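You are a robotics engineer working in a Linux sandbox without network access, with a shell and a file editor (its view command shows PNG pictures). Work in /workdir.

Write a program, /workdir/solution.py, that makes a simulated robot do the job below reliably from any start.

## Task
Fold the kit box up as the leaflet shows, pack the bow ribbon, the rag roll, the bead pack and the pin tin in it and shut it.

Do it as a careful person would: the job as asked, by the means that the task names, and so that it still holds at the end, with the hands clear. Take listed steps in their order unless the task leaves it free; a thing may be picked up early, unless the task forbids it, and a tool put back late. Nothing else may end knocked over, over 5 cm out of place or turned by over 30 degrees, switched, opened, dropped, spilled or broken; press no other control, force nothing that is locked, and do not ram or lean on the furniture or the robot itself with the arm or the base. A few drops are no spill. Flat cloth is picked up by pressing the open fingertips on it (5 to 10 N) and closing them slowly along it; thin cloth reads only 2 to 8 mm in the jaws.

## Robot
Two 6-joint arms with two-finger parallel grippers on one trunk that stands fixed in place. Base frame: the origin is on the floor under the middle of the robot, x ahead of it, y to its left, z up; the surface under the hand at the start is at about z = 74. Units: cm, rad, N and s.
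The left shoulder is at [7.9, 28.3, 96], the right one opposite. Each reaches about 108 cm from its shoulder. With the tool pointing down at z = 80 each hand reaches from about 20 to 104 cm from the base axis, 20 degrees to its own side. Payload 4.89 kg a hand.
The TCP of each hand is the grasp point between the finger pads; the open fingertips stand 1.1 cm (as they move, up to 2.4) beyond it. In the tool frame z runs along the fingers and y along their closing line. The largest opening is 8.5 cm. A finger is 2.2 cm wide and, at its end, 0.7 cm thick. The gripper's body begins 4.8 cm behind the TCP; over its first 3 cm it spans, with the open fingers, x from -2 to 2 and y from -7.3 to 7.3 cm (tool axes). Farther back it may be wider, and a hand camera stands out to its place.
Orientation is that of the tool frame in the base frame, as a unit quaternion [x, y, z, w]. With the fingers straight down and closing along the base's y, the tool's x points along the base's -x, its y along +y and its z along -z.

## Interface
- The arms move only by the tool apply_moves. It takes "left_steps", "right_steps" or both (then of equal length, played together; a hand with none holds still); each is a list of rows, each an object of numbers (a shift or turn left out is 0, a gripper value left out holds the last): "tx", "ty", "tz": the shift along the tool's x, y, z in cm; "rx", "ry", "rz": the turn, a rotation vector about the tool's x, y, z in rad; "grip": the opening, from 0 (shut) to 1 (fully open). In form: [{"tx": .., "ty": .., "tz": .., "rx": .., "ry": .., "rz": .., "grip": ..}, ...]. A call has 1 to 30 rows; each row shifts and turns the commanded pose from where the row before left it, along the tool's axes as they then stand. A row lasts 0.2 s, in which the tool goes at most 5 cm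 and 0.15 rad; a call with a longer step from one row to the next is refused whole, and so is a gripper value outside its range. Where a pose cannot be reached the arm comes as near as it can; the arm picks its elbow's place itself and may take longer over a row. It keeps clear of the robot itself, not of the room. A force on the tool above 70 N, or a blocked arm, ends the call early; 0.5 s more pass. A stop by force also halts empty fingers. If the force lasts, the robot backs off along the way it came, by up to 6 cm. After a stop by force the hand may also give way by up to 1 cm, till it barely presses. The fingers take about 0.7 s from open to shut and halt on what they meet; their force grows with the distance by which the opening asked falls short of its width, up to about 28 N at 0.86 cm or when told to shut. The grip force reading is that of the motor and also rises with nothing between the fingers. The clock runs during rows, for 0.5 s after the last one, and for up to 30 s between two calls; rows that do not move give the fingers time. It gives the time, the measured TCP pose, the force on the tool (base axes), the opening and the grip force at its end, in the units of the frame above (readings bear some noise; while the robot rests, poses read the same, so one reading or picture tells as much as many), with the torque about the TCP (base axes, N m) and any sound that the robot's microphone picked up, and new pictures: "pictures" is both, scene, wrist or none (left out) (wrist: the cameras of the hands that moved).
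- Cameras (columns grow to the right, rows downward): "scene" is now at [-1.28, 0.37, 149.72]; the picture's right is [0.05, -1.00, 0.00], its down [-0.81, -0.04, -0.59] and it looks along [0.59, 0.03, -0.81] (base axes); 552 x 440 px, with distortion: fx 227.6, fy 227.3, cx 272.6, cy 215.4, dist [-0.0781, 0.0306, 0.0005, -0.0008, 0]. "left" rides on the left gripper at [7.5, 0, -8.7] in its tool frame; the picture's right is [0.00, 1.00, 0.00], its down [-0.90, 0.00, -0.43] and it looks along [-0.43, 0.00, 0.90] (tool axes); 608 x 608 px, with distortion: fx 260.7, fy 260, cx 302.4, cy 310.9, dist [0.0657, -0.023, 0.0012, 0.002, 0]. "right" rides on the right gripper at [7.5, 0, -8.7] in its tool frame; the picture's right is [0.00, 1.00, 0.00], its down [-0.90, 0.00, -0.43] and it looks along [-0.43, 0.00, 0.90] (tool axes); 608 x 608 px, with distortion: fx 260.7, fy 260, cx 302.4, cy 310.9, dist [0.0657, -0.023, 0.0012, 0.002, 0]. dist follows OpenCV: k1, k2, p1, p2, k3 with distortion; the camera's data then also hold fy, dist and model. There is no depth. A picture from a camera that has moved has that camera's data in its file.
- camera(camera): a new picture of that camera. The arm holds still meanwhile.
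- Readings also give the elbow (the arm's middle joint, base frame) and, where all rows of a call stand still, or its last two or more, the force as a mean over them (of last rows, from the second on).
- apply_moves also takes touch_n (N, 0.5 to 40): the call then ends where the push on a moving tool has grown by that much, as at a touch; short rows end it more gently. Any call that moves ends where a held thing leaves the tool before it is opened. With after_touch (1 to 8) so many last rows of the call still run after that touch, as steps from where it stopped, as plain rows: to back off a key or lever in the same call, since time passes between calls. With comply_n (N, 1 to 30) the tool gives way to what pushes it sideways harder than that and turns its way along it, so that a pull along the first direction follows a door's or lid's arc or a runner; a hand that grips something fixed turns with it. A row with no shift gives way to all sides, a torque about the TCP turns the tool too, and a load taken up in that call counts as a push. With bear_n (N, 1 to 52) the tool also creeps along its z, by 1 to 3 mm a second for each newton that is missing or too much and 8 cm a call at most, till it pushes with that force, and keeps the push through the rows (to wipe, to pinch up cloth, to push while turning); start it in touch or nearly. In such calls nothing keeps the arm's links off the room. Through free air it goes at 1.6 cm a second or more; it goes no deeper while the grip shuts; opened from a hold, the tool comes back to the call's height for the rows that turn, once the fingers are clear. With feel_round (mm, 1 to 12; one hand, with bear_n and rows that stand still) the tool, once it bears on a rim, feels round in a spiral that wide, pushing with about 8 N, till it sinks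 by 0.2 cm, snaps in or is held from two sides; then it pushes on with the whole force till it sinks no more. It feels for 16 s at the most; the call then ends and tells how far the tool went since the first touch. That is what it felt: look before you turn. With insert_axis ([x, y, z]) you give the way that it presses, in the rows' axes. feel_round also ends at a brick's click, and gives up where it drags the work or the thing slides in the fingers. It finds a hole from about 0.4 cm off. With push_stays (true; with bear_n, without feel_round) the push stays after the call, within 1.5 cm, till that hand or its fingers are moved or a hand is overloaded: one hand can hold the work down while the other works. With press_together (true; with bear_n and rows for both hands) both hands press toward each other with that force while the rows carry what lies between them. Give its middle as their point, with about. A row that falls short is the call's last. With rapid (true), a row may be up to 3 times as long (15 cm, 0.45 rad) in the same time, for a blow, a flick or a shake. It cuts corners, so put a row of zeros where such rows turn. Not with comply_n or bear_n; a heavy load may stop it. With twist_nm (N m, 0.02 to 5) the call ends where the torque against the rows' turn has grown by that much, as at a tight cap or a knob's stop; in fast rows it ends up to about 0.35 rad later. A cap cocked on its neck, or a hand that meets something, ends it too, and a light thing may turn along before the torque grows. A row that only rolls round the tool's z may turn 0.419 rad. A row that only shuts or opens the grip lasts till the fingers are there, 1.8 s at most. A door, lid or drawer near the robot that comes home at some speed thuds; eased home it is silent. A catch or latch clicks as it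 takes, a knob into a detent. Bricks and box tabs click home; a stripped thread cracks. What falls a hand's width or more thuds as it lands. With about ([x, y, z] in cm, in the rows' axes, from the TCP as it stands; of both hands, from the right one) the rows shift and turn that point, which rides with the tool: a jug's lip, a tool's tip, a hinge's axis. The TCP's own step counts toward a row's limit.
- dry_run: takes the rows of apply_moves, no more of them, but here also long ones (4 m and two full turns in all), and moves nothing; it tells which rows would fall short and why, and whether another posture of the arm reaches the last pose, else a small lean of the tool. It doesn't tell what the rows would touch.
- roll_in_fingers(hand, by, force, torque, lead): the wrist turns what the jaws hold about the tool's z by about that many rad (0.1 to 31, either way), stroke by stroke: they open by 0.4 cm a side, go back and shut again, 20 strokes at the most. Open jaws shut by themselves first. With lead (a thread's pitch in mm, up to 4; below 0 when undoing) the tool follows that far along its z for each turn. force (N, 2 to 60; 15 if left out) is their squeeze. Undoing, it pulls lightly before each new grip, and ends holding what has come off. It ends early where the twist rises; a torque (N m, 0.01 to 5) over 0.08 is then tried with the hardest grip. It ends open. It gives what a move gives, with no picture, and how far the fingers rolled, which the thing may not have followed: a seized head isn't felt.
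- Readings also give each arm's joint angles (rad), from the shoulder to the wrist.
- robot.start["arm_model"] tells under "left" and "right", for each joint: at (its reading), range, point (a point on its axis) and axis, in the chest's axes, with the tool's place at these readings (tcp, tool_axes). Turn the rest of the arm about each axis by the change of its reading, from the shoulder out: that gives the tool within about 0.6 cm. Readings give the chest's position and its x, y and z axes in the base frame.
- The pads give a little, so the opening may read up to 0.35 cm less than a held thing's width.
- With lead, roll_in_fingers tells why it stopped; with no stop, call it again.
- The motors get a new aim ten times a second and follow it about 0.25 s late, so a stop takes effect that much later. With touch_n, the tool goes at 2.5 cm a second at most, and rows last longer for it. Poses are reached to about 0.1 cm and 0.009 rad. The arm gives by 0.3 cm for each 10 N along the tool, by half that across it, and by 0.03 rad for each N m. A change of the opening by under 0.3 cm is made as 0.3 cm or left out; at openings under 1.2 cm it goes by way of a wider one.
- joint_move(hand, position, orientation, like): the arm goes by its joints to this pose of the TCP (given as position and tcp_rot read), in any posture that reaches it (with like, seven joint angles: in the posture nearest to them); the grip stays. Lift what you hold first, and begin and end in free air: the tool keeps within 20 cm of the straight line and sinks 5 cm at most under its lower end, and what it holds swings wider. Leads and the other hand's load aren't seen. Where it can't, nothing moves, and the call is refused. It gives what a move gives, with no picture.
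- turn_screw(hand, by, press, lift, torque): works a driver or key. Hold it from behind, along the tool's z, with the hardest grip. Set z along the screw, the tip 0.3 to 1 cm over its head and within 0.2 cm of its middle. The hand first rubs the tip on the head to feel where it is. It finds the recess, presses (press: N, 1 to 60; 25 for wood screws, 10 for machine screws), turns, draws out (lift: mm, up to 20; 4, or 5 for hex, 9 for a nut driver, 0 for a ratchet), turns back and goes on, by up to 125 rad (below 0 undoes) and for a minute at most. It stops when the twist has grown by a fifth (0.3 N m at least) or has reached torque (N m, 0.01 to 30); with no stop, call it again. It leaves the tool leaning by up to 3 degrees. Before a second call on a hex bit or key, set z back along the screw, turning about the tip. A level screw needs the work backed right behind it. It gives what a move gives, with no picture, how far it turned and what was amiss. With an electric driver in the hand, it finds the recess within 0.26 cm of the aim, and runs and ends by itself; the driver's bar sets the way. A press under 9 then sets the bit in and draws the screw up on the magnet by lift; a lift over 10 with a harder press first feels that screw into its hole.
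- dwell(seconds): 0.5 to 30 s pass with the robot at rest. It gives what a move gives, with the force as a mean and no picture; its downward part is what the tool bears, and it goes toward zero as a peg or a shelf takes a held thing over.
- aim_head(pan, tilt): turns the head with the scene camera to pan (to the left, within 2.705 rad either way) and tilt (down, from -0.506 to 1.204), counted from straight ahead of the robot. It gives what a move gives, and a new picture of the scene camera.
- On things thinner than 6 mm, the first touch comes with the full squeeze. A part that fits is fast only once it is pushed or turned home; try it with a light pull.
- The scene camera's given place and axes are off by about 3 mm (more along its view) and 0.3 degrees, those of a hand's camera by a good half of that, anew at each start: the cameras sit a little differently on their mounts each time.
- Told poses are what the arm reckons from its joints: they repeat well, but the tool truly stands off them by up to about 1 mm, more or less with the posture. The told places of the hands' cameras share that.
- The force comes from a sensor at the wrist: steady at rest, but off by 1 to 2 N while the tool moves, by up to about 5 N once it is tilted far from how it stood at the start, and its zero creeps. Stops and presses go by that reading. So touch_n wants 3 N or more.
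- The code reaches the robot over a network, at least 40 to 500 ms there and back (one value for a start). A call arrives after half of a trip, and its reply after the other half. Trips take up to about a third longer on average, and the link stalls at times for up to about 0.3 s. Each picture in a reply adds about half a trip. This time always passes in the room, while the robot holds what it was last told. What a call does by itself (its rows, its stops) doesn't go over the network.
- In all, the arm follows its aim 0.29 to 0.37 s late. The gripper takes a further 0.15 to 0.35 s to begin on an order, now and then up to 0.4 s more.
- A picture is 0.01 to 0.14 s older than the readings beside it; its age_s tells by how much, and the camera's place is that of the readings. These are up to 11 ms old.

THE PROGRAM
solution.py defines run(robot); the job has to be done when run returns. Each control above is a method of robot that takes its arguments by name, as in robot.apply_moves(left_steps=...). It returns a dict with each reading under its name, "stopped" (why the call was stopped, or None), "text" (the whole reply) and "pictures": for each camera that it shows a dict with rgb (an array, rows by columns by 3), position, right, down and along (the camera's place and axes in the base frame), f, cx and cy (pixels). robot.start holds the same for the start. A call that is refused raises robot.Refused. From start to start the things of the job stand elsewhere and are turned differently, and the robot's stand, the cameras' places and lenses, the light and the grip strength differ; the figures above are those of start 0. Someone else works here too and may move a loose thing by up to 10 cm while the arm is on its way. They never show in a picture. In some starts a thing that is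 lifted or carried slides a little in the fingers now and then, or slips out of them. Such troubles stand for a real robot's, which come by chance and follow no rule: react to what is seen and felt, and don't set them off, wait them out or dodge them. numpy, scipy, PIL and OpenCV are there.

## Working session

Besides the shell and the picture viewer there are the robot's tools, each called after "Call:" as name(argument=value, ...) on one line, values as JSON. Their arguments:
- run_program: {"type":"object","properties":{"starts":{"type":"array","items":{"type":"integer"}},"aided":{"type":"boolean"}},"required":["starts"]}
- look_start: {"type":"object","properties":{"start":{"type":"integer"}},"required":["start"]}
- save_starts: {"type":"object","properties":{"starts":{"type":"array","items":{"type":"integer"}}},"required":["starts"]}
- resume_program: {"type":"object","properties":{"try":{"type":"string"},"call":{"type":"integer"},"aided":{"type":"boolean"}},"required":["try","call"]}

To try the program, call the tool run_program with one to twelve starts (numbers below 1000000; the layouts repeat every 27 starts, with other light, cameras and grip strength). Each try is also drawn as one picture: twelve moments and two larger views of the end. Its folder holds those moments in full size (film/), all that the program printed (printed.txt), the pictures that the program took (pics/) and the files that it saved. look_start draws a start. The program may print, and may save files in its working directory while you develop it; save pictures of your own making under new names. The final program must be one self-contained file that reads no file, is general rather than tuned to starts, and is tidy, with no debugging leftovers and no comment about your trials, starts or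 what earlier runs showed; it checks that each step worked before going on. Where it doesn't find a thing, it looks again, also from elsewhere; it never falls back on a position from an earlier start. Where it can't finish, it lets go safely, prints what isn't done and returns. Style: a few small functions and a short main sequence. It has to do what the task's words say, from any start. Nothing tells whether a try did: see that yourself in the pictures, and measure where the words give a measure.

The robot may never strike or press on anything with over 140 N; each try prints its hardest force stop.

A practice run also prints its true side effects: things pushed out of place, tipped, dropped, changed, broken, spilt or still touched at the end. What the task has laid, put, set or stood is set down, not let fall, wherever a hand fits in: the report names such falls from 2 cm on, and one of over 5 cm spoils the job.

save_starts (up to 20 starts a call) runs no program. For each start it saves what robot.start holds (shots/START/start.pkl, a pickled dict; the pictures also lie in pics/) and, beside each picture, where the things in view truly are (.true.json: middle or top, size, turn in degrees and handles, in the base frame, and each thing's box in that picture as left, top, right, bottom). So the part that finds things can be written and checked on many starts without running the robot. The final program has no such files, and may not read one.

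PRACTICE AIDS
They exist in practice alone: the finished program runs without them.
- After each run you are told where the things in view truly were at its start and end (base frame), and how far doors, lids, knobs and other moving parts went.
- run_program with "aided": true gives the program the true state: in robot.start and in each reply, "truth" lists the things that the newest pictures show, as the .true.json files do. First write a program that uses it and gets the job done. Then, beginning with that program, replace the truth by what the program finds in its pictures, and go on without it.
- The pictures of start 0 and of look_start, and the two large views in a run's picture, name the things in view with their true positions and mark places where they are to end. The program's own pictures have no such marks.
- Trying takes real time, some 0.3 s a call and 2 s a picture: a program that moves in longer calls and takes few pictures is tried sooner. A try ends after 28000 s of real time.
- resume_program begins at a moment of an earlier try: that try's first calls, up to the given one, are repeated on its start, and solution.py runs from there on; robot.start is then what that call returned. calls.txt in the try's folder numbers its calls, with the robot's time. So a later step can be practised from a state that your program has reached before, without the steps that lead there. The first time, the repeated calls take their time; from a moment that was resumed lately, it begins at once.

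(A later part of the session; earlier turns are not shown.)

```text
truly, at the start (base frame, cm): kit box middle [34.6, -58.5, 74.1], turned -174.0 degrees; bow ribbon middle [28.7, -23.3, 76.1], turned -95.0 degrees; kit box inside top [34.6, -58.6, 74.3], turned -174.0 degrees; rag roll middle [37.1, -24.0, 76.2], turned -95.0 degrees; bead pack middle [45.3, -24.7, 76.1], turned -95.0 degrees; pin tin middle [53.6, -25.4, 76.0], turned -95.0 degrees; kit box left side middle [47.4, -57.2, 74.1], turned to 0.0 degrees (shut 90.0, open 0.0); kit box front wall middle [33.5, -46.7, 74.1], turned to -0.0 degrees (shut 90.0, open 0.0); kit box left front ear middle [46.2, -45.5, 74.1], turned to -0.0 degrees (shut 90.0, open 0.0); kit box wall top middle [33.2, -43.7, 74.1], turned to -0.0 degrees (shut 90.0, open 0.0); kit box back wall middle [35.8, -70.2, 74.1], turned to -0.0 degrees (shut 90.0, open 0.0); goods board middle [41.1, -24.4, 74.4], turned -95.0 degrees; kit box left back ear middle [48.5, -68.9, 74.1], turned to 0.0 degrees (shut 90.0, open 0.0); kit box inner wall middle [32.9, -40.8, 74.1], turned to -0.0 degrees (shut 90.0, open 0.0); kit box right side middle [21.9, -59.7, 74.1], turned to 0.0 degrees (shut 90.0, open 0.0); kit box right front ear middle [20.8, -48.0, 74.1], turned to -0.0 degrees (shut 90.0, open 0.0)
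truly, at the end (base frame, cm): kit box middle [46.3, -69.3, 74.2], turned 164.0 degrees; bow ribbon middle [28.7, -23.3, 76.1], turned -95.0 degrees; kit box inside top [46.3, -69.5, 74.3], turned 164.0 degrees; rag roll middle [37.1, -24.0, 76.2], turned -95.0 degrees; bead pack middle [45.3, -24.7, 76.1], turned -95.0 degrees; pin tin middle [53.6, -25.4, 76.0], turned -95.0 degrees; kit box wall top middle [48.8, -60.8, 79.5], turned to 89.2 degrees (shut 90.0, open 0.0); kit box inner wall middle [48.7, -61.2, 76.9], turned to 90.1 degrees (shut 90.0, open 0.0); kit box front wall middle [48.9, -60.5, 76.8], turned to 89.5 degrees (shut 90.0, open 0.0); kit box right front ear middle [41.8, -58.8, 76.8], turned to 89.6 degrees (shut 90.0, open 0.0); kit box left front ear middle [55.7, -62.8, 76.8], turned to 89.6 degrees (shut 90.0, open 0.0); kit box right side middle [36.5, -66.5, 76.8], turned to 89.2 degrees (shut 90.0, open 0.0); kit box left side middle [56.1, -72.1, 76.8], turned to 89.2 degrees (shut 90.0, open 0.0); kit box right back ear middle [36.9, -75.6, 76.8], turned to 92.6 degrees (shut 90.0, open 0.0); kit box left back ear middle [50.9, -79.7, 76.8], turned to 91.6 degrees (shut 90.0, open 0.0); box leaflet middle [73.9, -64.6, 87.3], turned -100.0 degrees
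truly, parts that move: kit box left side turns from 90 (shut) to 0 (open) degrees: 0 at the start, 0 to 146.2 on the way, 89.2 at the end; kit box front wall turns from 90 (shut) to 0 (open) degrees: -0 at the start, -3.8 to 91.2 on the way, 89.5 at the end; kit box left front ear turns from 90 (shut) to 0 (open) degrees: -0 at the start, -24 to 157 on the way, 89.6 at the end; kit box wall top turns from 90 (shut) to 0 (open) degrees: -0 at the start, -0.5 to 93.2 on the way, 89.2 at the end; kit box back wall turns from 90 (shut) to 0 (open) degrees: -0 at the start, -3 to 5.3 on the way, -0 at the end; kit box left back ear turns from 90 (shut) to 0 (open) degrees: 0 at the start, -24.3 to 157.2 on the way, 91.6 at the end; kit box inner wall turns from 90 (shut) to 0 (open) degrees: -0 at the start, -0.1 to 109.3 on the way, 90.1 at the end; kit box right side turns from 90 (shut) to 0 (open) degrees: 0 at the start, 0 to 145.4 on the way, 89.2 at the end
Stopped because the right arm finds no free way. Not done: bend the flap, raise the back wall, pack the goods, raise the lid, shut the lid

start 36: the program ran to its end; ended at 1803 s after 519 calls; force stops 0; side effects: none; picture: runs/084_start36/film.png
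truly, at the start (base frame, cm): kit box middle [33.5, -54.4, 74.1], turned -174.0 degrees; bow ribbon middle [27.2, -20.2, 76.1], turned -92.0 degrees; kit box inside top [33.5, -54.6, 74.3], turned -174.0 degrees; rag roll middle [35.7, -20.6, 76.2], turned -92.0 degrees; bead pack middle [43.9, -20.9, 76.1], turned -92.0 degrees; pin tin middle [52.2, -21.3, 76.0], turned -92.0 degrees; kit box front wall middle [32.4, -42.7, 74.1], turned to -0.0 degrees (shut 90.0, open 0.0); kit box wall top middle [32.1, -39.7, 74.1], turned to -0.0 degrees (shut 90.0, open 0.0); kit box inner wall middle [31.8, -36.8, 74.1], turned to -0.0 degrees (shut 90.0, open 0.0); kit box left side middle [46.3, -53.2, 74.1], turned to 0.0 degrees (shut 90.0, open 0.0); kit box left front ear middle [45.1, -41.5, 74.1], turned to -0.0 degrees (shut 90.0, open 0.0); kit box right side middle [20.8, -55.7, 74.1], turned to 0.0 degrees (shut 90.0, open 0.0); kit box right front ear middle [19.6, -44.0, 74.1], turned to -0.0 degrees (shut 90.0, open 0.0); kit box back wall middle [34.7, -66.2, 74.1], turned to -0.0 degrees (shut 90.0, open 0.0); kit box left back ear middle [47.4, -64.9, 74.1], turned to 0.0 degrees (shut 90.0, open 0.0); kit box right back ear middle [21.9, -67.4, 74.1], turned to 0.0 degrees (shut 90.0, open 0.0)
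truly, at the end (base frame, cm): kit box middle [42.6, -34.5, 74.1], turned -178.0 degrees; bow ribbon middle [38.9, -37.6, 75.5], turned 30.0 degrees; kit box inside top [42.6, -34.6, 74.3], turned -178.0 degrees; rag roll middle [45.8, -37.5, 75.6], turned 89.0 degrees; bead pack middle [38.9, -31.5, 75.5], turned -87.0 degrees; pin tin middle [46.1, -31.3, 75.4], turned -30.0 degrees; kit box lid flap middle [43.3, -61.1, 89.1], turned to 70.6 degrees (shut 90.0, open 0.0); kit box left lid wing middle [52.7, -53.9, 83.3], turned to 93.5 degrees (shut 90.0, open 0.0); kit box lid middle [43.2, -55.3, 81.5], turned to 20.9 degrees (shut 90.0, open 0.0); kit box right lid wing middle [33.6, -54.5, 83.3], turned to 93.1 degrees (shut 90.0, open 0.0); kit box back wall middle [42.9, -46.1, 75.0], turned to 19.3 degrees (shut 90.0, open 0.0); kit box left back ear middle [50.0, -43.0, 76.8], turned to 92.6 degrees (shut 90.0, open 0.0); kit box right back ear middle [35.6, -43.4, 76.8], turned to 92.3 degrees (shut 90.0, open 0.0); box leaflet middle [74.1, -44.0, 87.3], turned -76.0 degrees; kit box left side middle [52.7, -34.2, 76.8], turned to 90.1 degrees (shut 90.0, open 0.0); kit box right side middle [32.4, -34.8, 76.8], turned to 89.2 degrees (shut 90.0, open 0.0)
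truly, parts that move: kit box front wall turns from 90 (shut) to 0 (open) degrees: -0 at the start, -2.3 to 91.7 on the way, 89.5 at the end; kit box wall top turns from 90 (shut) to 0 (open) degrees: -0 at the start, -0.5 to 90.7 on the way, 90.3 at the end; kit box inner wall turns from 90 (shut) to 0 (open) degrees: -0 at the start, -0.2 to 109.2 on the way, 88.9 at the end; kit box left side turns from 90 (shut) to 0 (open) degrees: 0 at the start, 0 to 146 on the way, 90.1 at the end; kit box left front ear turns from 90 (shut) to 0 (open) degrees: -0 at the start, -23.5 to 154.5 on the way, 89.6 at the end; kit box right side turns from 90 (shut) to 0 (open) degrees: 0 at the start, 0 to 141.9 on the way, 89.2 at the end; kit box right front ear turns from 90 (shut) to 0 (open) degrees: -0 at the start, -12.3 to 157.2 on the way, 89.6 at the end; kit box back wall turns from 90 (shut) to 0 (open) degrees: -0 at the start, -2.6 to 85 on the way, 19.3 at the end
Stopped because the box is not to be seen as it should be. Not done: shut the lid

start 43: the program ran to its end; ended at 2111 s after 567 calls; force stops 0; side effects: kit board was pushed out of place; picture: runs/084_start43/film.png
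truly, at the start (base frame, cm): kit box middle [33.7, -49.9, 74.1], turned 176.0 degrees; bow ribbon middle [26.2, -22.7, 76.1], turned -94.0 degrees; kit box inside top [33.6, -50.0, 74.3], turned 176.0 degrees; rag roll middle [34.6, -23.2, 76.2], turned -94.0 degrees; bead pack middle [42.8, -23.8, 76.1], turned -94.0 degrees; pin tin middle [51.1, -24.3, 76.0], turned -94.0 degrees; kit box left side middle [46.5, -50.7, 74.1], turned to 0.0 degrees (shut 90.0, open 0.0); kit box left back ear middle [45.7, -62.4, 74.1], turned to 0.0 degrees (shut 90.0, open 0.0); kit box left front ear middle [47.2, -38.9, 74.1], turned to -0.0 degrees (shut 90.0, open 0.0); box leaflet middle [74.5, -46.6, 87.3], turned -91.0 degrees; kit box back wall middle [32.9, -61.7, 74.1], turned to -0.0 degrees (shut 90.0, open 0.0); kit box left lid wing middle [44.0, -74.0, 74.1], turned to 0.0 degrees (shut 90.0, open 0.0); kit box front wall middle [34.4, -38.1, 74.1], turned to -0.0 degrees (shut 90.0, open 0.0); kit box wall top middle [34.6, -35.1, 74.1], turned to -0.0 degrees (shut 90.0, open 0.0); kit box lid middle [32.2, -73.0, 74.1], turned to 0.0 degrees (shut 90.0, open 0.0); kit box inner wall middle [34.7, -32.1, 74.1], turned to -0.0 degrees (shut 90.0, open 0.0)
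truly, at the end (base frame, cm): kit box middle [48.5, -22.3, 74.1], turned -174.0 degrees; bow ribbon middle [45.1, -25.7, 75.5], turned -29.0 degrees; kit box inside top [48.6, -22.5, 74.3], turned -174.0 degrees; rag roll middle [52.9, -24.8, 75.6], turned -114.0 degrees; bead pack middle [44.7, -19.1, 75.5], turned -85.0 degrees; pin tin middle [52.0, -19.3, 75.4], turned 61.0 degrees; kit box lid flap middle [50.5, -42.1, 92.1], turned to 85.6 degrees (shut 90.0, open 0.0); kit box right lid wing middle [40.7, -39.5, 84.4], turned to 95.7 degrees (shut 90.0, open 0.0); kit box lid middle [50.3, -40.3, 83.2], turned to 50.5 degrees (shut 90.0, open 0.0); kit box left lid wing middle [59.8, -37.6, 84.4], turned to 90.4 degrees (shut 90.0, open 0.0); box leaflet middle [74.5, -46.6, 87.3], turned -91.0 degrees; kit box back wall middle [49.7, -34.0, 74.8], turned to 13.8 degrees (shut 90.0, open 0.0); kit box right back ear middle [42.2, -31.7, 76.8], turned to 92.9 degrees (shut 90.0, open 0.0); kit box left back ear middle [56.6, -30.2, 76.8], turned to 94.4 degrees (shut 90.0, open 0.0)
truly, parts that move: kit box left side turns from 90 (shut) to 0 (open) degrees: 0 at the start, 0 to 140.5 on the way, 89.6 at the end; kit box left back ear turns from 90 (shut) to 0 (open) degrees: 0 at the start, -9.5 to 157.7 on the way, 94.4 at the end; kit box left front ear turns from 90 (shut) to 0 (open) degrees: -0 at the start, -9.2 to 157.1 on the way, 89.6 at the end; kit box back wall turns from 90 (shut) to 0 (open) degrees: -0 at the start, -1.5 to 83.8 on the way, 13.8 at the end; kit box left lid wing turns from 90 (shut) to 0 (open) degrees: 0 at the start, 0 to 161.1 on the way, 90.4 at the end; kit box front wall turns from 90 (shut) to 0 (open) degrees: -0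 at the start, -4.6 to 91.3 on the way, 89.5 at the end; kit box wall top turns from 90 (shut) to 0 (open) degrees: -0 at the start, -0.2 to 96.2 on the way, 90.8 at the end; kit box lid turns from 90 (shut) to 0 (open) degrees: 0 at the start, -1.1 to 94.2 on the way, 50.5 at the end
Stopped because the lid does not stay shut. Not done: shut the lid

start 45: the program ran to its end; ended at 1623 s after 490 calls; force stops 0; side effects: none; picture: runs/084_start45/film.png
truly, at the start (base frame, cm): kit box middle [39.3, -65.2, 74.1], turned 172.0 degrees; bow ribbon middle [54.9, -22.9, 76.1], turned 114.0 degrees; kit box inside top [39.3, -65.3, 74.3], turned 172.0 degrees; rag roll middle [47.1, -26.4, 76.2], turned 114.0 degrees; bead pack middle [39.6, -29.7, 76.1], turned 114.0 degrees; pin tin middle [32.1, -33.1, 76.0], turned 114.0 degrees; kit box front wall middle [41.0, -53.5, 74.1], turned to -0.0 degrees (shut 90.0, open 0.0); kit box wall top middle [41.5, -50.5, 74.1], turned to -0.0 degrees (shut 90.0, open 0.0); kit box left front ear middle [53.7, -55.4, 74.1], turned to -0.0 degrees (shut 90.0, open 0.0); kit box inner wall middle [41.9, -47.6, 74.1], turned to -0.0 degrees (shut 90.0, open 0.0); kit box left side middle [52.0, -67.0, 74.1], turned to 0.0 degrees (shut 90.0, open 0.0); kit box right front ear middle [28.4, -51.7, 74.1], turned to -0.0 degrees (shut 90.0, open 0.0); box leaflet middle [70.4, -69.1, 87.3], turned -104.0 degrees; kit box right side middle [26.6, -63.3, 74.1], turned to 0.0 degrees (shut 90.0, open 0.0); kit box back wall middle [37.6, -76.9, 74.1], turned to -0.0 degrees (shut 90.0, open 0.0); kit box left back ear middle [50.3, -78.7, 74.1], turned to 0.0 degrees (shut 90.0, open 0.0)
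truly, at the end (base frame, cm): kit box middle [37.9, -51.0, 74.1], turned 179.0 degrees; kit box inside top [37.9, -51.1, 74.3], turned 179.0 degrees; kit box lid middle [37.9, -51.7, 79.4], turned to 92.5 degrees (shut 90.0, open 0.0); kit box left back ear middle [44.9, -60.0, 76.8], turned to 90.4 degrees (shut 90.0, open 0.0); kit box left lid wing middle [47.5, -51.6, 77.3], turned to 92.6 degrees (shut 90.0, open 0.0); kit box back wall middle [37.6, -60.2, 76.8], turned to 87.7 degrees (shut 90.0, open 0.0); kit box left side middle [48.0, -51.2, 76.8], turned to 89.5 degrees (shut 90.0, open 0.0); kit box wall top middle [38.1, -42.1, 79.4], turned to 90.6 degrees (shut 90.0, open 0.0); box leaflet middle [70.4, -69.1, 87.3], turned -104.0 degrees; kit box lid flap middle [38.1, -42.9, 77.2], turned to 87.3 degrees (shut 90.0, open 0.0); kit box right lid wing middle [28.3, -51.1, 77.3], turned to 92.2 degrees (shut 90.0, open 0.0); kit box inner wall middle [38.1, -42.5, 76.8], turned to 88.7 degrees (shut 90.0, open 0.0); kit box front wall middle [38.1, -41.8, 76.8], turned to 89.5 degrees (shut 90.0, open 0.0); kit box right side middle [27.7, -50.7, 76.8], turned to 89.7 degrees (shut 90.0, open 0.0)
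truly, parts that move: kit box front wall turns from 90 (shut) to 0 (open) degrees: -0 at the start, -4.5 to 90.6 on the way, 89.5 at the end; kit box wall top turns from 90 (shut) to 0 (open) degrees: -0 at the start, -0.5 to 91.8 on the way, 90.6 at the end; kit box left front ear turns from 90 (shut) to 0 (open) degrees: -0 at the start, -23.8 to 156.4 on the way, 89.6 at the end; kit box inner wall turns from 90 (shut) to 0 (open) degrees: -0 at the start, -0 to 109.4 on the way, 88.7 at the end; kit box left side turns from 90 (shut) to 0 (open) degrees: 0 at the start, 0 to 146.2 on the way, 89.5 at the end; kit box right front ear turns from 90 (shut) to 0 (open) degrees: -0 at the start, -27 to 157.5 on the way, 89.6 at the end; kit box right side turns from 90 (shut) to 0 (open) degrees: 0 at the start, 0 to 147.2 on the way, 89.7 at the end; kit box back wall turns from 90 (shut) to 0 (open) degrees: -0 at the start, -1.5 to 90.5 on the way, 87.7 at the end

start 46: the program ran to its end; ended at 762 s after 218 calls; force stops 0; side effects: none; picture: runs/084_start46/film.png
truly, at the start (base frame, cm): kit box middle [82.1, -25.6, 74.1], turned -148.0 degrees; bow ribbon middle [71.1, 25.4, 76.1], turned 168.0 degrees; kit box inside top [82.2, -25.8, 74.3], turned -148.0 degrees; rag roll middle [69.3, 17.1, 76.2], turned 168.0 degrees; bead pack middle [67.6, 9.1, 76.1], turned 168.0 degrees; pin tin middle [65.8, 1.0, 76.0], turned 168.0 degrees; kit box right front ear middle [65.0, -22.5, 74.1], turned to -0.0 degrees (shut 90.0, open 0.0); kit box right side middle [71.2, -32.5, 74.1], turned to -0.0 degrees (shut 90.0, open 0.0); kit box wall top middle [74.2, -13.1, 74.1], turned to -0.0 degrees (shut 90.0, open 0.0); kit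 box inner wall middle [72.6, -10.6, 74.1], turned to -0.0 degrees (shut 90.0, open 0.0); kit box front wall middle [75.8, -15.6, 74.1], turned to -0.0 degrees (shut 90.0, open 0.0); goods board middle [68.4, 13.2, 74.4], turned 168.0 degrees; kit box right back ear middle [77.5, -42.4, 74.1], turned to 0.0 degrees (shut 90.0, open 0.0); kit box left front ear middle [86.7, -8.9, 74.1], turned to -0.0 degrees (shut 90.0, open 0.0); kit box back wall middle [88.4, -35.6, 74.1], turned to -0.0 degrees (shut 90.0, open 0.0); kit box left side middle [92.9, -18.8, 74.1], turned to 0.0 degrees (shut 90.0, open 0.0)
truly, at the end (base frame, cm): kit box middle [87.6, -26.7, 74.2], turned -121.0 degrees; bow ribbon middle [71.1, 25.4, 76.1], turned 168.0 degrees; kit box inside top [87.7, -26.8, 74.3], turned -121.0 degrees; rag roll middle [69.3, 17.1, 76.2], turned 168.0 degrees; bead pack middle [67.6, 9.1, 76.1], turned 168.0 degrees; pin tin middle [65.8, 1.0, 76.0], turned 168.0 degrees
truly, parts that move: kit box right front ear turns from 90 (shut) to 0 (open) degrees: -0 at the start, -26.9 to 159.2 on the way, 94.6 at the end; kit box right side turns from 90 (shut) to 0 (open) degrees: -0 at the start, -0 to 147.2 on the way, 85.5 at the end; kit box wall top turns from 90 (shut) to 0 (open) degrees: -0 at the start, -0.4 to 2.3 on the way, 1.4 at the end; kit box inner wall turns from 90 (shut) to 0 (open) degrees: -0 at the start, -0 to 1.8 on the way, 0.4 at the end; kit box front wall turns from 90 (shut) to 0 (open) degrees: -0 at the start, -4 to 0.4 on the way, -0 at the end; kit box right back ear turns from 90 (shut) to 0 (open) degrees: 0 at the start, -27.3 to 0.3 on the way, -13 at the end; kit box left front ear turns from 90 (shut) to 0 (open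) degrees: -0 at the start, -24.6 to 156.9 on the way, 92.7 at the end; kit box back wall turns from 90 (shut) to 0 (open) degrees: -0 at the start, -0.2 to 1 on the way, -0 at the end
Stopped because there is no room for the hands. Not done: turn the left back ear in, turn the right back ear in, raise the front wall, lock the front wall, raise the left wing, raise the right wing, bend the flap, raise the back wall, pack the goods, raise the lid, shut the lid

start 47: the program ran to its end; ended at 1656 s after 478 calls; force stops 0; side effects: none; picture: runs/084_start47/film.png
truly, at the start (base frame, cm): kit box middle [34.0, -62.3, 74.1], turned -179.0 degrees; bow ribbon middle [28.1, -29.8, 76.1], turned -59.0 degrees; kit box inside top [34.0, -62.4, 74.3], turned -179.0 degrees; rag roll middle [35.4, -25.4, 76.2], turned -59.0 degrees; bead pack middle [42.4, -21.1, 76.1], turned -59.0 degrees; pin tin middle [49.4, -16.7, 76.0], turned -59.0 degrees; kit box left front ear middle [46.6, -50.2, 74.1], turned to -0.0 degrees (shut 90.0, open 0.0); kit box front wall middle [33.8, -50.4, 74.1], turned to -0.0 degrees (shut 90.0, open 0.0); kit box left side middle [46.8, -62.0, 74.1], turned to 0.0 degrees (shut 90.0, open 0.0); kit box wall top middle [33.7, -47.4, 74.1], turned to -0.0 degrees (shut 90.0, open 0.0); kit box inner wall middle [33.6, -44.5, 74.1], turned to -0.0 degrees (shut 90.0, open 0.0); goods board middle [38.8, -23.3, 74.4], turned -59.0 degrees; kit box left back ear middle [47.1, -73.7, 74.1], turned to 0.0 degrees (shut 90.0, open 0.0); box leaflet middle [67.6, -68.3, 87.3], turned -87.0 degrees; kit box right front ear middle [21.0, -50.8, 74.1], turned to -0.0 degrees (shut 90.0, open 0.0); kit box back wall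 middle [34.3, -74.1, 74.1], turned to -0.0 degrees (shut 90.0, open 0.0)
truly, at the end (base frame, cm): kit box middle [39.3, -53.9, 74.1], turned -180.0 degrees; bow ribbon middle [36.1, -57.0, 75.5], turned -88.0 degrees; kit box inside top [39.3, -54.1, 74.3], turned -180.0 degrees; rag roll middle [42.9, -56.9, 75.6], turned -89.0 degrees; bead pack middle [35.6, -50.2, 75.5], turned -90.0 degrees; pin tin middle [42.8, -50.1, 75.4], turned -148.0 degrees; kit box lid flap middle [39.4, -76.6, 92.9], turned to 70.4 degrees (shut 90.0, open 0.0); kit box left lid wing middle [48.9, -71.1, 85.7], turned to 92.7 degrees (shut 90.0, open 0.0); kit box lid middle [39.4, -72.6, 84.2], turned to 17.0 degrees (shut 90.0, open 0.0); kit box right lid wing middle [29.8, -71.2, 85.7], turned to 93.5 degrees (shut 90.0, open 0.0); kit box left back ear middle [46.5, -62.7, 76.8], turned to 91.0 degrees (shut 90.0, open 0.0); kit box left side middle [49.4, -53.9, 76.8], turned to 89.9 degrees (shut 90.0, open 0.0); kit box back wall middle [39.3, -65.2, 75.7], turned to 35.8 degrees (shut 90.0, open 0.0); kit box wall top middle [39.2, -45.1, 79.5], turned to 89.3 degrees (shut 90.0, open 0.0); kit box right back ear middle [32.1, -62.6, 76.8], turned to 92.5 degrees (shut 90.0, open 0.0); box leaflet middle [67.6, -68.3, 87.3], turned -87.0 degrees
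truly, parts that move: kit box left front ear turns from 90 (shut) to 0 (open) degrees: -0 at the start, -20.6 to 156.8 on the way, 89.6 at the end; kit box front wall turns from 90 (shut) to 0 (open) degrees: -0 at the start, -4.1 to 90.9 on the way, 89.5 at the end; kit box left side turns from 90 (shut) to 0 (open) degrees: 0 at the start, 0 to 145 on the way, 89.9 at the end; kit box wall top turns from 90 (shut) to 0 (open) degrees: -0 at the start, -0 to 89.6 on the way, 89.3 at the end; kit box inner wall turns from 90 (shut) to 0 (open) degrees: -0 at the start, -0 to 109.2 on the way, 90 at the end; kit box left back ear turns from 90 (shut) to 0 (open) degrees: 0 at the start, -20.9 to 156.6 on the way, 91 at the end; kit box right front ear turns from 90 (shut) to 0 (open) degrees: -0 at the start, -12.3 to 157.1 on the way, 89.6 at the end; kit box back wall turns from 90 (shut) to 0 (open) degrees: -0 at the start, -1.4 to 82 on the way, 35.8 at the end
Stopped because there is no room for the hands. Not done: shut the lid

start 48: the program ran to its end; ended at 1096 s after 309 calls; force stops 1, the hardest at 74 N; side effects: none; picture: runs/084_start48/film.png
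truly, at the start (base frame, cm): kit box middle [45.4, -60.4, 74.1], turned -157.0 degrees; bow ribbon middle [34.6, -24.9, 76.1], turned -74.0 degrees; kit box inside top [45.5, -60.6, 74.3], turned -157.0 degrees; rag roll middle [42.8, -22.5, 76.2], turned -74.0 degrees; bead pack middle [50.7, -20.2, 76.1], turned -74.0 degrees; pin tin middle [58.6, -17.9, 76.0], turned -74.0 degrees; goods board middle [46.6, -21.4, 74.4], turned -74.0 degrees; kit box back wall middle [50.1, -71.3, 74.1], turned to -0.0 degrees (shut 90.0, open 0.0); kit box right side middle [33.6, -65.5, 74.1], turned to 0.0 degrees (shut 90.0, open 0.0); kit box right back ear middle [38.3, -76.3, 74.1], turned to 0.0 degrees (shut 90.0, open 0.0); kit box front wall middle [40.7, -49.6, 74.1], turned to -0.0 degrees (shut 90.0, open 0.0); kit box left side middle [57.2, -55.4, 74.1], turned to 0.0 degrees (shut 90.0, open 0.0); kit box right front ear middle [29.0, -54.7, 74.1], turned to -0.0 degrees (shut 90.0, open 0.0); kit box left back ear middle [61.8, -66.2, 74.1], turned to 0.0 degrees (shut 90.0, open 0.0); kit box wall top middle [39.5, -46.8, 74.1], turned to -0.0 degrees (shut 90.0, open 0.0); kit box lid middle [54.5, -81.7, 74.1], turned to 0.0 degrees (shut 90.0, open 0.0)
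truly, at the end (base frame, cm): kit box middle [51.3, -56.9, 74.2], turned 179.0 degrees; bow ribbon middle [34.3, -22.1, 76.1], turned -78.0 degrees; kit box inside top [51.3, -57.1, 74.3], turned 179.0 degrees; rag roll middle [42.6, -20.4, 76.2], turned -78.0 degrees; bead pack middle [50.6, -18.8, 76.1], turned -79.0 degrees; pin tin middle [58.8, -17.2, 76.0], turned -79.0 degrees; kit box right back ear middle [43.7, -65.5, 77.0], turned to 90.9 degrees (shut 90.0, open 0.0); kit box right side middle [40.9, -56.7, 76.8], turned to 85.8 degrees (shut 90.0, open 0.0); kit box right front ear middle [44.0, -47.7, 77.0], turned to 84.9 degrees (shut 90.0, open 0.0); kit box left back ear middle [58.5, -65.9, 77.0], turned to 90.4 degrees (shut 90.0, open 0.0); kit box inner wall middle [51.6, -43.6, 78.2], turned to 77.3 degrees (shut 90.0, open 0.0); kit box back wall middle [51.0, -68.8, 74.2], turned to -0.1 degrees (shut 90.0, open 0.0); kit box left side middle [61.6, -57.2, 76.8], turned to 86.5 degrees (shut 90.0, open 0.0); kit box left front ear middle [58.9, -48.0, 77.0], turned to 84.9 degrees (shut 90.0, open 0.0); kit box front wall middle [51.5, -45.2, 74.8], turned to 15.0 degrees (shut 90.0, open 0.0); kit box wall top middle [51.6, -42.4, 75.8], turned to 30.7 degrees (shut 90.0, open 0.0)
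truly, parts that move: kit box back wall turns from 90 (shut) to 0 (open) degrees: -0 at the start, -3.4 to 5 on the way, -0.1 at the end; kit box right side turns from 90 (shut) to 0 (open) degrees: 0 at the start, 0 to 144 on the way, 85.8 at the end; kit box right back ear turns from 90 (shut) to 0 (open) degrees: 0 at the start, -18.4 to 157.4 on the way, 90.9 at the end; kit box front wall turns from 90 (shut) to 0 (open) degrees: -0 at the start, -2.9 to 91.6 on the way, 15 at the end; kit box left side turns from 90 (shut) to 0 (open) degrees: 0 at the start, 0 to 144.5 on the way, 86.5 at the end; kit box right front ear turns from 90 (shut) to 0 (open) degrees: -0 at the start, -18.1 to 157.4 on the way, 84.9 at the end; kit box left back ear turns from 90 (shut) to 0 (open) degrees: 0 at the start, -19.7 to 156.2 on the way, 90.4 at the end; kit box wall top turns from 90 (shut) to 0 (open) degrees: -0 at the start, -0.5 to 58.7 on the way, 30.7 at the end
Stopped because the inner wall does not lock. Not done: lock the front wall, raise the left wing, raise the right wing, bend the flap, raise the back wall, pack the goods, raise the lid, shut the lid

start 49: the program ran to its end; ended at 141 s after 49 calls; force stops 0; side effects: none; picture: runs/084_start49/film.png
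truly, at the start (base frame, cm): kit box middle [76.8, -3.7, 74.1], turned -175.0 degrees; bow ribbon middle [51.2, 10.3, 76.1], turned -32.0 degrees; kit box inside top [76.8, -3.8, 74.3], turned -175.0 degrees; rag roll middle [55.7, 17.5, 76.2], turned -32.0 degrees; bead pack middle [60.1, 24.4, 76.1], turned -32.0 degrees; pin tin middle [64.6, 31.4, 76.0], turned -32.0 degrees; kit box right side middle [64.0, -4.7, 74.1], turned to 0.0 degrees (shut 90.0, open 0.0); kit box right back ear middle [65.0, -16.5, 74.1], turned to 0.0 degrees (shut 90.0, open 0.0); kit box right front ear middle [63.1, 7.0, 74.1], turned to 0.0 degrees (shut 90.0, open 0.0); kit box right lid wing middle [67.0, -28.0, 74.1], turned to 0.0 degrees (shut 90.0, open 0.0); goods board middle [57.9, 20.9, 74.4], turned -32.0 degrees; kit box back wall middle [77.8, -15.5, 74.1], turned to -0.0 degrees (shut 90.0, open 0.0); kit box front wall middle [75.8, 8.1, 74.1], turned to -0.0 degrees (shut 90.0, open 0.0); kit box wall top middle [75.6, 11.1, 74.1], turned to -0.0 degrees (shut 90.0, open 0.0); kit box lid middle [78.7, -26.7, 74.1], turned to 0.0 degrees (shut 90.0, open 0.0); kit box inner wall middle [75.3, 14.0, 74.1], turned to 0.0 degrees (shut 90.0, open 0.0)
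truly, at the end (base frame, cm): kit box middle [73.8, -3.6, 74.1], turned -174.0 degrees; bow ribbon middle [51.2, 10.3, 76.1], turned -32.0 degrees; kit box inside top [73.8, -3.8, 74.3], turned -174.0 degrees; rag roll middle [55.7, 17.5, 76.2], turned -32.0 degrees; bead pack middle [60.1, 24.4, 76.1], turned -32.0 degrees; pin tin middle [64.6, 31.4, 76.0], turned -32.0 degrees
truly, parts that move: kit box right side turns from 90 (shut) to 0 (open) degrees: 0 at the start, 0 to 0.3 on the way, 0.3 at the end; kit box right back ear turns from 90 (shut) to 0 (open) degrees: 0 at the start, 0 to 0.1 on the way, 0.1 at the end; kit box right front ear turns from 90 (shut) to 0 (open) degrees: 0 at the start, 0 to 0.1 on the way, 0 at the end; kit box right lid wing turns from 90 (shut) to 0 (open) degrees: 0 at the start, 0 to 0 on the way, -0 at the end; kit box back wall turns from 90 (shut) to 0 (open) degrees: -0 at the start, -0 to -0 on the way, 0 at the end; kit box front wall turns from 90 (shut) to 0 (open) degrees: -0 at the start, -0 to 0.2 on the way, 0 at the end; kit box wall top turns from 90 (shut) to 0 (open) degrees: -0 at the start, -0 to -0 on the way, -0 at the end; kit box lid turns from 90 (shut) to 0 (open) degrees: 0 at the start, 0 to 0 on the way, -0 at the end
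Stopped because there is no room for the hands. Not done: raise the sides, turn the left front ear in, turn the right front ear in, turn the left back ear in, turn the right back ear in, raise the front wall, lock the front wall, raise the left wing, raise the right wing, bend the flap, raise the back wall, pack the goods, raise the lid, shut the lid

start 52: the program ran to its end; ended at 151 s after 53 calls; force stops 0; side effects: none; picture: runs/084_start52/film.png
truly, at the start (base frame, cm): kit box middle [36.0, -54.9, 74.1], turned 158.0 degrees; bow ribbon middle [31.3, -20.6, 76.1], turned -93.0 degrees; kit box inside top [36.0, -55.1, 74.3], turned 158.0 degrees; rag roll middle [39.8, -21.1, 76.2], turned -93.0 degrees; bead pack middle [48.0, -21.6, 76.1], turned -93.0 degrees; pin tin middle [56.3, -22.1, 76.0], turned -93.0 degrees; kit box left side middle [47.9, -59.8, 74.1], turned to 0.0 degrees (shut 90.0, open 0.0); kit box left back ear middle [43.4, -70.7, 74.1], turned to 0.0 degrees (shut 90.0, open 0.0); kit box left front ear middle [52.3, -48.9, 74.1], turned to -0.0 degrees (shut 90.0, open 0.0); box leaflet middle [74.0, -64.3, 87.3], turned -90.0 degrees; kit box back wall middle [31.5, -65.9, 74.1], turned to -0.0 degrees (shut 90.0, open 0.0); kit box front wall middle [40.5, -44.0, 74.1], turned to -0.0 degrees (shut 90.0, open 0.0); goods board middle [43.8, -21.4, 74.4], turned -93.0 degrees; kit box wall top middle [41.6, -41.2, 74.1], turned to -0.0 degrees (shut 90.0, open 0.0); kit box left lid wing middle [38.0, -81.1, 74.1], turned to 0.0 degrees (shut 90.0, open 0.0); kit box inner wall middle [42.7, -38.5, 74.1], turned to -0.0 degrees (shut 90.0, open 0.0)
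truly, at the end (base frame, cm): kit box middle [40.4, -59.4, 74.1], turned 157.0 degrees; bow ribbon middle [31.3, -20.6, 76.1], turned -93.0 degrees; kit box inside top [40.3, -59.5, 74.3], turned 157.0 degrees; rag roll middle [39.8, -21.1, 76.2], turned -93.0 degrees; bead pack middle [48.0, -21.6, 76.1], turned -93.0 degrees; pin tin middle [56.3, -22.1, 76.0], turned -93.0 degrees; kit box left side middle [52.2, -64.4, 74.2], turned to 0.2 degrees (shut 90.0, open 0.0); kit box front wall middle [45.0, -48.5, 74.2], turned to 0.1 degrees (shut 90.0, open 0.0); kit box left front ear middle [56.8, -53.6, 74.2], turned to 0.0 degrees (shut 90.0, open 0.0); kit box back wall middle [35.8, -70.2, 74.2], turned to 0.0 degrees (shut 90.0, open 0.0); kit box left back ear middle [47.6, -75.2, 74.2], turned to 0.2 degrees (shut 90.0, open 0.0); kit box wall top middle [46.2, -45.7, 74.2], turned to -0.0 degrees (shut 90.0, open 0.0); kit box right side middle [28.7, -54.4, 74.8], turned to 14.4 degrees (shut 90.0, open 0.0); kit box inner wall middle [47.4, -43.0, 74.2], turned to -0.0 degrees (shut 90.0, open 0.0); box leaflet middle [74.0, -64.3, 87.3], turned -90.0 degrees; kit box right front ear middle [33.3, -43.6, 74.8], turned to -0.0 degrees (shut 90.0, open 0.0)
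truly, parts that move: kit box left side turns from 90 (shut) to 0 (open) degrees: 0 at the start, 0 to 0.2 on the way, 0.2 at the end; kit box left back ear turns from 90 (shut) to 0 (open) degrees: 0 at the start, 0 to 0.2 on the way, 0.2 at the end; kit box left front ear turns from 90 (shut) to 0 (open) degrees: -0 at the start, -0 to -0 on the way, 0 at the end; kit box back wall turns from 90 (shut) to 0 (open) degrees: -0 at the start, -0 to 0.1 on the way, 0 at the end; kit box front wall turns from 90 (shut) to 0 (open) degrees: -0 at the start, -0 to 0.1 on the way, 0.1 at the end; kit box wall top turns from 90 (shut) to 0 (open) degrees: -0 at the start, -0 to -0 on the way, -0 at the end; kit box left lid wing turns from 90 (shut) to 0 (open) degrees: 0 at the start, 0 to 0 on the way, 0 at the end; kit box inner wall turns from 90 (shut) to 0 (open) degrees: -0 at the start, -0 to -0 on the way, -0 at the end
Stopped because the right arm finds no free way. Not done: raise the sides, turn the left front ear in, turn the right front ear in, turn the left back ear in, turn the right back ear in, raise the front wall, lock the front wall, raise the left wing, raise the right wing, bend the flap, raise the back wall, pack the goods, raise the lid, shut the lid
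```

```bash
cd /workdir; for s in 49 52 46; do echo "== $s"; cut -c1-170 runs/084_start$s/log.txt | tail -42; done
```

```text
== 49
[60]         moved 0.1 -0.4 -1.2 s 0.74 
[60] slide [2. 0. 0.]
[90]         moved 0.2 -0.2 0.9 s 0.78 
[90]    short by [ 0.2 -0.2] -1
[108] fold_up left room 0.2 cost 1.9
[128]        rs=-0 moved 0.9 -0.2 0.3 s 0.77 
[128] END  cpu 9
[132]    ! left stand_clear 1511 left hand out of reach, approached as far as the arm can: row 8 (row 8: joint 3 at its end (1 is at the shoulder); short by 1.0 cm and 0.
== 52
[63]         moved -0.1 -0.0 -1.3 s 0.77 
[63] slide [-6.  4.  0.]
[88]         moved 0.7 -1.6 -0.6 s 0.76 
[88]    short by [ 0.1 -1.7] 1
[97] fold_up right room 0.5 cost 1.9
[118]        rs=10 moved -0.2 -0.0 -0.1 s 0.74 
[127] fold_up right room 0.7 cost 1.9
[142]    ! right travel 613 right hand out of reach, approached as far as the arm can: row 12 (row 12: the arm would meet the robot's body; short by 0.8 cm and 0.105 rad)
[142] END rs=19 cpu 8
== 46
[60]         moved 1.1 -0.0 -0.9 s 0.75 
[69] fold_up right room 1.2 cost 0.0
[89]        ls=1 moved -1.0 -0.0 -0.4 s 0.75 
[94] fold_up right room 0.8 cost 0.3
[113]        ls=2 moved -0.9 -0.1 -0.6 s 0.75 
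[117] fold_up right room 0.4 cost 0.3
[137]        ls=3 moved -1.0 -0.0 -0.7 s 0.75 
[137] slide [ 4. -2.  0.]
[163]         moved -0.3 0.2 1.4 s 0.72 
[163]    short by [-0.4 -0. ] -1
[172] fold_up right room 2.2 cost 1.1
[190]        ls=9 moved 0.1 0.1 -0.1 s 0.74 
[194] fold_up right room 2.2 cost 1.1
[212]        ls=15 lbe=-1 moved 0.2 0.1 0.3 s 0.74 
[216] fold_up right room 2.4 cost 1.1
[241]        ls=18 moved 0.4 0.0 0.5 s 0.73 
[252] fold_up right room 2.4 cost 1.1
[272]        ls=23 lfe=-1 moved 0.3 0.1 0.3 s 0.73 
[278] fold_up right room 1.7 cost 0.3
[338]        ls=87 lfe=-12 lbe=-11 moved 0.1 0.1 0.4 s 0.67 
[338] slide [-4.  0. 12.]
[376]         moved -0.0 -0.0 -0.1 s 0.74 
[376]    short by [-0. -0.] 0
[387] fold_up right room 1.9 cost 1.9
[406]        rs=10 moved -0.4 -0.1 -0.2 s 0.77 
[409] fold_up right room 1.6 cost 1.9
[428]        rs=15 moved -0.4 -0.0 -0.2 s 0.76 
[432] fold_up right room 1.1 cost 1.9
[450]        rs=18 moved -0.5 -0.0 -0.2 s 0.76 
[454] fold_up right room 0.6 cost 1.9
[474]        rs=22 moved -0.6 -0.0 -0.0 s 0.76 
[491] fold_up left room 0.4 cost 1.9
[551]        rs=87 rfe=-13 rbe=-13 moved -0.1 0.2 -0.1 s 0.75 
[551] slide [ 2.  6. 12.]
[597]         moved -0.1 -0.2 0.6 s 0.76 
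[597]    short by [ 0.1 -0.2] -1
[621] fold_ear right room 1.1 cost 1.0
[672]        lfe=92 moved 0.2 0.2 -0.7 s 0.74 
[683] fold_ear right room 2.5 cost 0.0
[735]        rfe=95 moved -0.9 -0.1 2.8 s 0.73 
[735] END ls=85 lfe=92 lbe=-12 rs=86 rfe=95 rbe=-13 cpu 52
```

```bash
cd /workdir && for s in 31 33 48; do echo "== $s"; cut -c1-190 runs/084_start$s/log.txt | grep -v "^\[[0-9]*\] fold_up" | tail -36; done
```

```text
== 31
[66]         moved -0.0 -0.6 0.8 s 0.68 
[104]        rs=10 moved -0.5 0.2 -0.8 s 0.72 
[119]    ! right lift_edge 1045 stopped in row 16 (right hand): the force on the tool passed its limit at 70 N (the readings are from after the stop); the commanded pose is now the measured 
[132]        rs=10 moved -0.2 0.2 -0.6 s 0.73 
[143]    ! force right lift_edge 1044 [ 1.8 -8.7 48.6] gap 8.6
[164]        rs=7 moved -1.3 0.6 -2.5 s 0.71 || rs:7/11
[193]        rs=16 moved -0.3 0.1 -0.3 s 0.72 
[223]        rs=17 moved -1.3 0.4 -1.3 s 0.71 
[252]        rs=19 rbe=2 moved -1.3 0.3 -1.2 s 0.71 
[316]        rs=87 rfe=-12 rbe=-13 moved -0.2 0.0 -0.0 s 0.71 
[344]        ls=8 moved 0.1 -0.1 0.0 s 0.75 
[366]        ls=12 lbe=2 moved 0.6 0.2 0.6 s 0.73 
[390]        ls=16 moved 1.0 0.3 1.3 s 0.72 
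[412]        ls=19 moved 0.2 0.1 0.4 s 0.71 
[474]        ls=86 lfe=-9 lbe=-9 moved -0.0 0.1 -0.1 s 0.71 
[490] fold_ear right room 1.1 cost 1.0
[533]        lfe=95 moved -0.0 0.1 0.1 s 0.62 
[533] slide [-2. -2. -6.]
[567]         moved -0.1 0.2 0.5 s 0.65 
[567]    short by [-0.1  0.2] -1
[587] fold_ear right room 1.6 cost 0.0
[639]        rfe=94 moved -0.1 0.1 0.5 s 0.64 
[654] fold_ear right room 2.5 cost 0.0
[706]        ls=80 lbe=93 moved -0.1 -0.0 0.1 s 0.67 
[720] fold_ear right room 2.5 cost 0.0
[773]        rbe=91 moved 0.0 0.0 0.2 s 0.69 
[782] tip_over right room 1.5 cost 0.3
[835]        fr=49 moved -0.2 0.0 0.5 s 0.63 
[844] roll_in right room 2.5 cost 0.0
[935]        fr=18 to=26 in=25 moved -0.1 6.3 1.2 s 0.32 0.66 || to:26/46 in:25/8
[945] roll_in right room 2.5 cost 0.0
[1009]        fr=16 to=24 in=24 moved -0.2 6.3 0.1 s 0.35 0.69 || to:24/41 in:24/7
[1021] roll_in right room 2.5 cost 0.0
[1086]        fr=16 to=24 in=24 moved -0.4 6.2 0.5 s 0.32 0.69 || to:24/42 in:24/8
[1086] END fr=16 to=24 in=24 ls=80 lfe=93 lbe=92 rs=89 rfe=93 rbe=91 cpu 36
== 33
[66]         moved 0.3 0.5 1.4 s 0.74 
[99]        rs=9 moved -0.3 -0.0 -0.1 s 0.76 
[126]        rs=14 moved -0.4 -0.0 -0.1 s 0.76 
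[153]        rs=18 rfe=2 moved -0.4 0.1 -0.0 s 0.75 
[181]        rs=23 moved -0.3 -0.1 -0.3 s 0.74 
[248]        rs=85 rfe=-10 rbe=-10 moved -0.1 -0.1 0.5 s 0.73 
[248] slide [ 0.  0. 18.]
[282]         moved 0.0 -0.0 -0.2 s 0.71 
[282]    short by [ 0. -0.] 0
[313]        ls=9 lfe=2 moved 0.2 -0.0 -0.0 s 0.75 
[339]        ls=14 moved 0.4 0.1 0.2 s 0.75 
[365]        ls=18 moved 0.6 0.2 0.6 s 0.75 || lbe:5/0
[390]        ls=23 moved 0.4 0.1 0.2 s 0.75 
[457]        ls=83 lfe=-2 lbe=-1 moved 0.2 0.1 0.4 s 0.73 
[465] fold_ear right room 2.4 cost 1.0
[510]        lfe=95 moved 0.5 0.4 -1.6 s 0.67 
[510] slide [ -4.   0. -12.]
[549]        ls=80 moved -0.0 0.1 0.8 s 0.70 
[549]    short by [0.  0.1] -1
[570] fold_ear right room 2.4 cost 0.0
[626]        rfe=95 moved -0.9 0.2 2.7 s 0.69 
[642] fold_ear right room 2.5 cost 0.0
[685]        ls=76 lbe=93 moved 0.1 0.1 -0.7 s 0.66 || ls:76/72
[692] fold_ear right room 2.5 cost 0.0
[745]        ls=73 rbe=87 moved 0.1 0.1 -0.7 s 0.73 
[765] fold_ear right room 2.5 cost 0.0
[828]        rbe=95 moved -0.2 0.1 1.0 s 0.71 
[833] tip_over right room 2.3 cost 0.3
[888]        fr=44 moved -0.1 -0.1 1.2 s 0.71 
[898] roll_in right room 2.5 cost 0.0
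[995]        fr=42 to=16 in=16 moved -0.3 4.9 1.2 s 0.37 0.69 || to:16/26 in:16/7 ls:72/76
[1005] roll_in right room 2.5 cost 0.0
[1102]        fr=26 to=93 in=89 moved -0.4 6.6 1.3 s 0.34 0.66 || to:93/36 in:89/7 ls:72/77
[1102] END fr=26 to=93 in=89 ls=72 lfe=93 lbe=92 rs=86 rfe=94 rbe=94 cpu 48
== 48
[97]        rs=9 moved -0.1 -0.0 -0.1 s 0.77 
[123]        rs=15 moved -0.1 -0.0 -0.1 s 0.76 
[150]        rs=19 moved -0.1 -0.0 -0.2 s 0.75 
[215]        rs=85 rfe=-7 rbe=-7 moved -0.1 -0.0 0.2 s 0.74 
[241]        ls=-1 moved -1.0 -0.1 -0.3 s 0.81 
[266]        ls=3 lfe=4 lbe=3 moved 0.0 0.0 0.0 s 0.78 || ls:3/9 lfe:4/0
[292]        ls=15 lfe=1 moved 0.1 -0.0 0.1 s 0.79 
[317]        ls=19 moved 0.2 0.1 0.2 s 0.78 
[380]        ls=86 lfe=-8 lbe=-8 moved 0.1 0.0 -0.0 s 0.77 
[380] slide [ -4.  -4. -30.]
[425]         moved 0.2 0.1 0.3 s 0.71 
[425]    short by [0.2 0.1] -0
[450] fold_ear right room 1.5 cost 1.0
[499]        lfe=94 moved 0.2 -0.1 0.1 s 0.74 
[515] fold_ear right room 1.6 cost 0.0
[570]        rfe=93 moved 0.1 -0.0 -0.2 s 0.69 
[585] fold_ear right room 2.5 cost 0.0
[634]        lbe=90 moved 0.2 -0.4 -1.0 s 0.75 
[648] fold_ear right room 2.5 cost 0.0
[698]        rbe=92 moved 0.1 -0.2 -0.5 s 0.72 
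[708] tip_over right room 1.9 cost 0.3
[718]    ! force right tip_over 1184 [ 7.   9.9 50.4] gap 0.3
[767]        NO FIT moved 0.0 0.0 0.0 s 0.35 0.54 || fr:38/-0 rs:83/69 rfe:92/76 OFF [ 3.1  1.5 -6.2]
[780]        fr=0 rs=81 moved -2.7 -1.8 6.3 s 0.40 0.57 || rs:81/69 rfe:93/76
[796] tip_over right room 1.9 cost 0.0
[855]        fr=44 rs=78 moved -0.1 -0.3 1.9 s 0.70 
[864] roll_in right room 2.5 cost 0.0
[933]        fr=51 to=46 in=47 moved -0.9 -1.2 -1.0 s 0.58 || to:46/27 in:47/66 lfe:93/88 rs:78/86
[938] roll_in right room 2.5 cost 0.0
[981]    ! force right roll_in 1240 [12.   3.8 60.2] gap 4.1
[982]    ! right roll_in 1242 stopped in row 3 (right hand): the force on the tool passed its limit at 74 N (the readings are from after the stop); the commanded pose is now the measured one
[1002]        fr=14 to=53 in=52 moved -0.0 6.0 -0.2 s 0.30 0.57 || to:53/31 in:52/74 lfe:93/85 rs:78/86 rfe:91/85
[1010] roll_in right room 2.5 cost 0.0
[1075]        NO FIT moved 0.0 0.0 0.0 s 0.51 0.51 || fr:90/15 to:90/31 in:90/77 lfe:93/85 rs:78/86 rfe:91/85
[1088]        fr=45 to=91 in=91 moved 0.1 -0.3 -0.1 s 0.57 || fr:45/15 to:91/31 in:91/77 lfe:93/85 rs:78/86 rfe:91/85
[1088] END fr=45 to=91 in=91 ls=85 lfe=93 lbe=90 rs=78 rfe=91 rbe=90 cpu 57
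```

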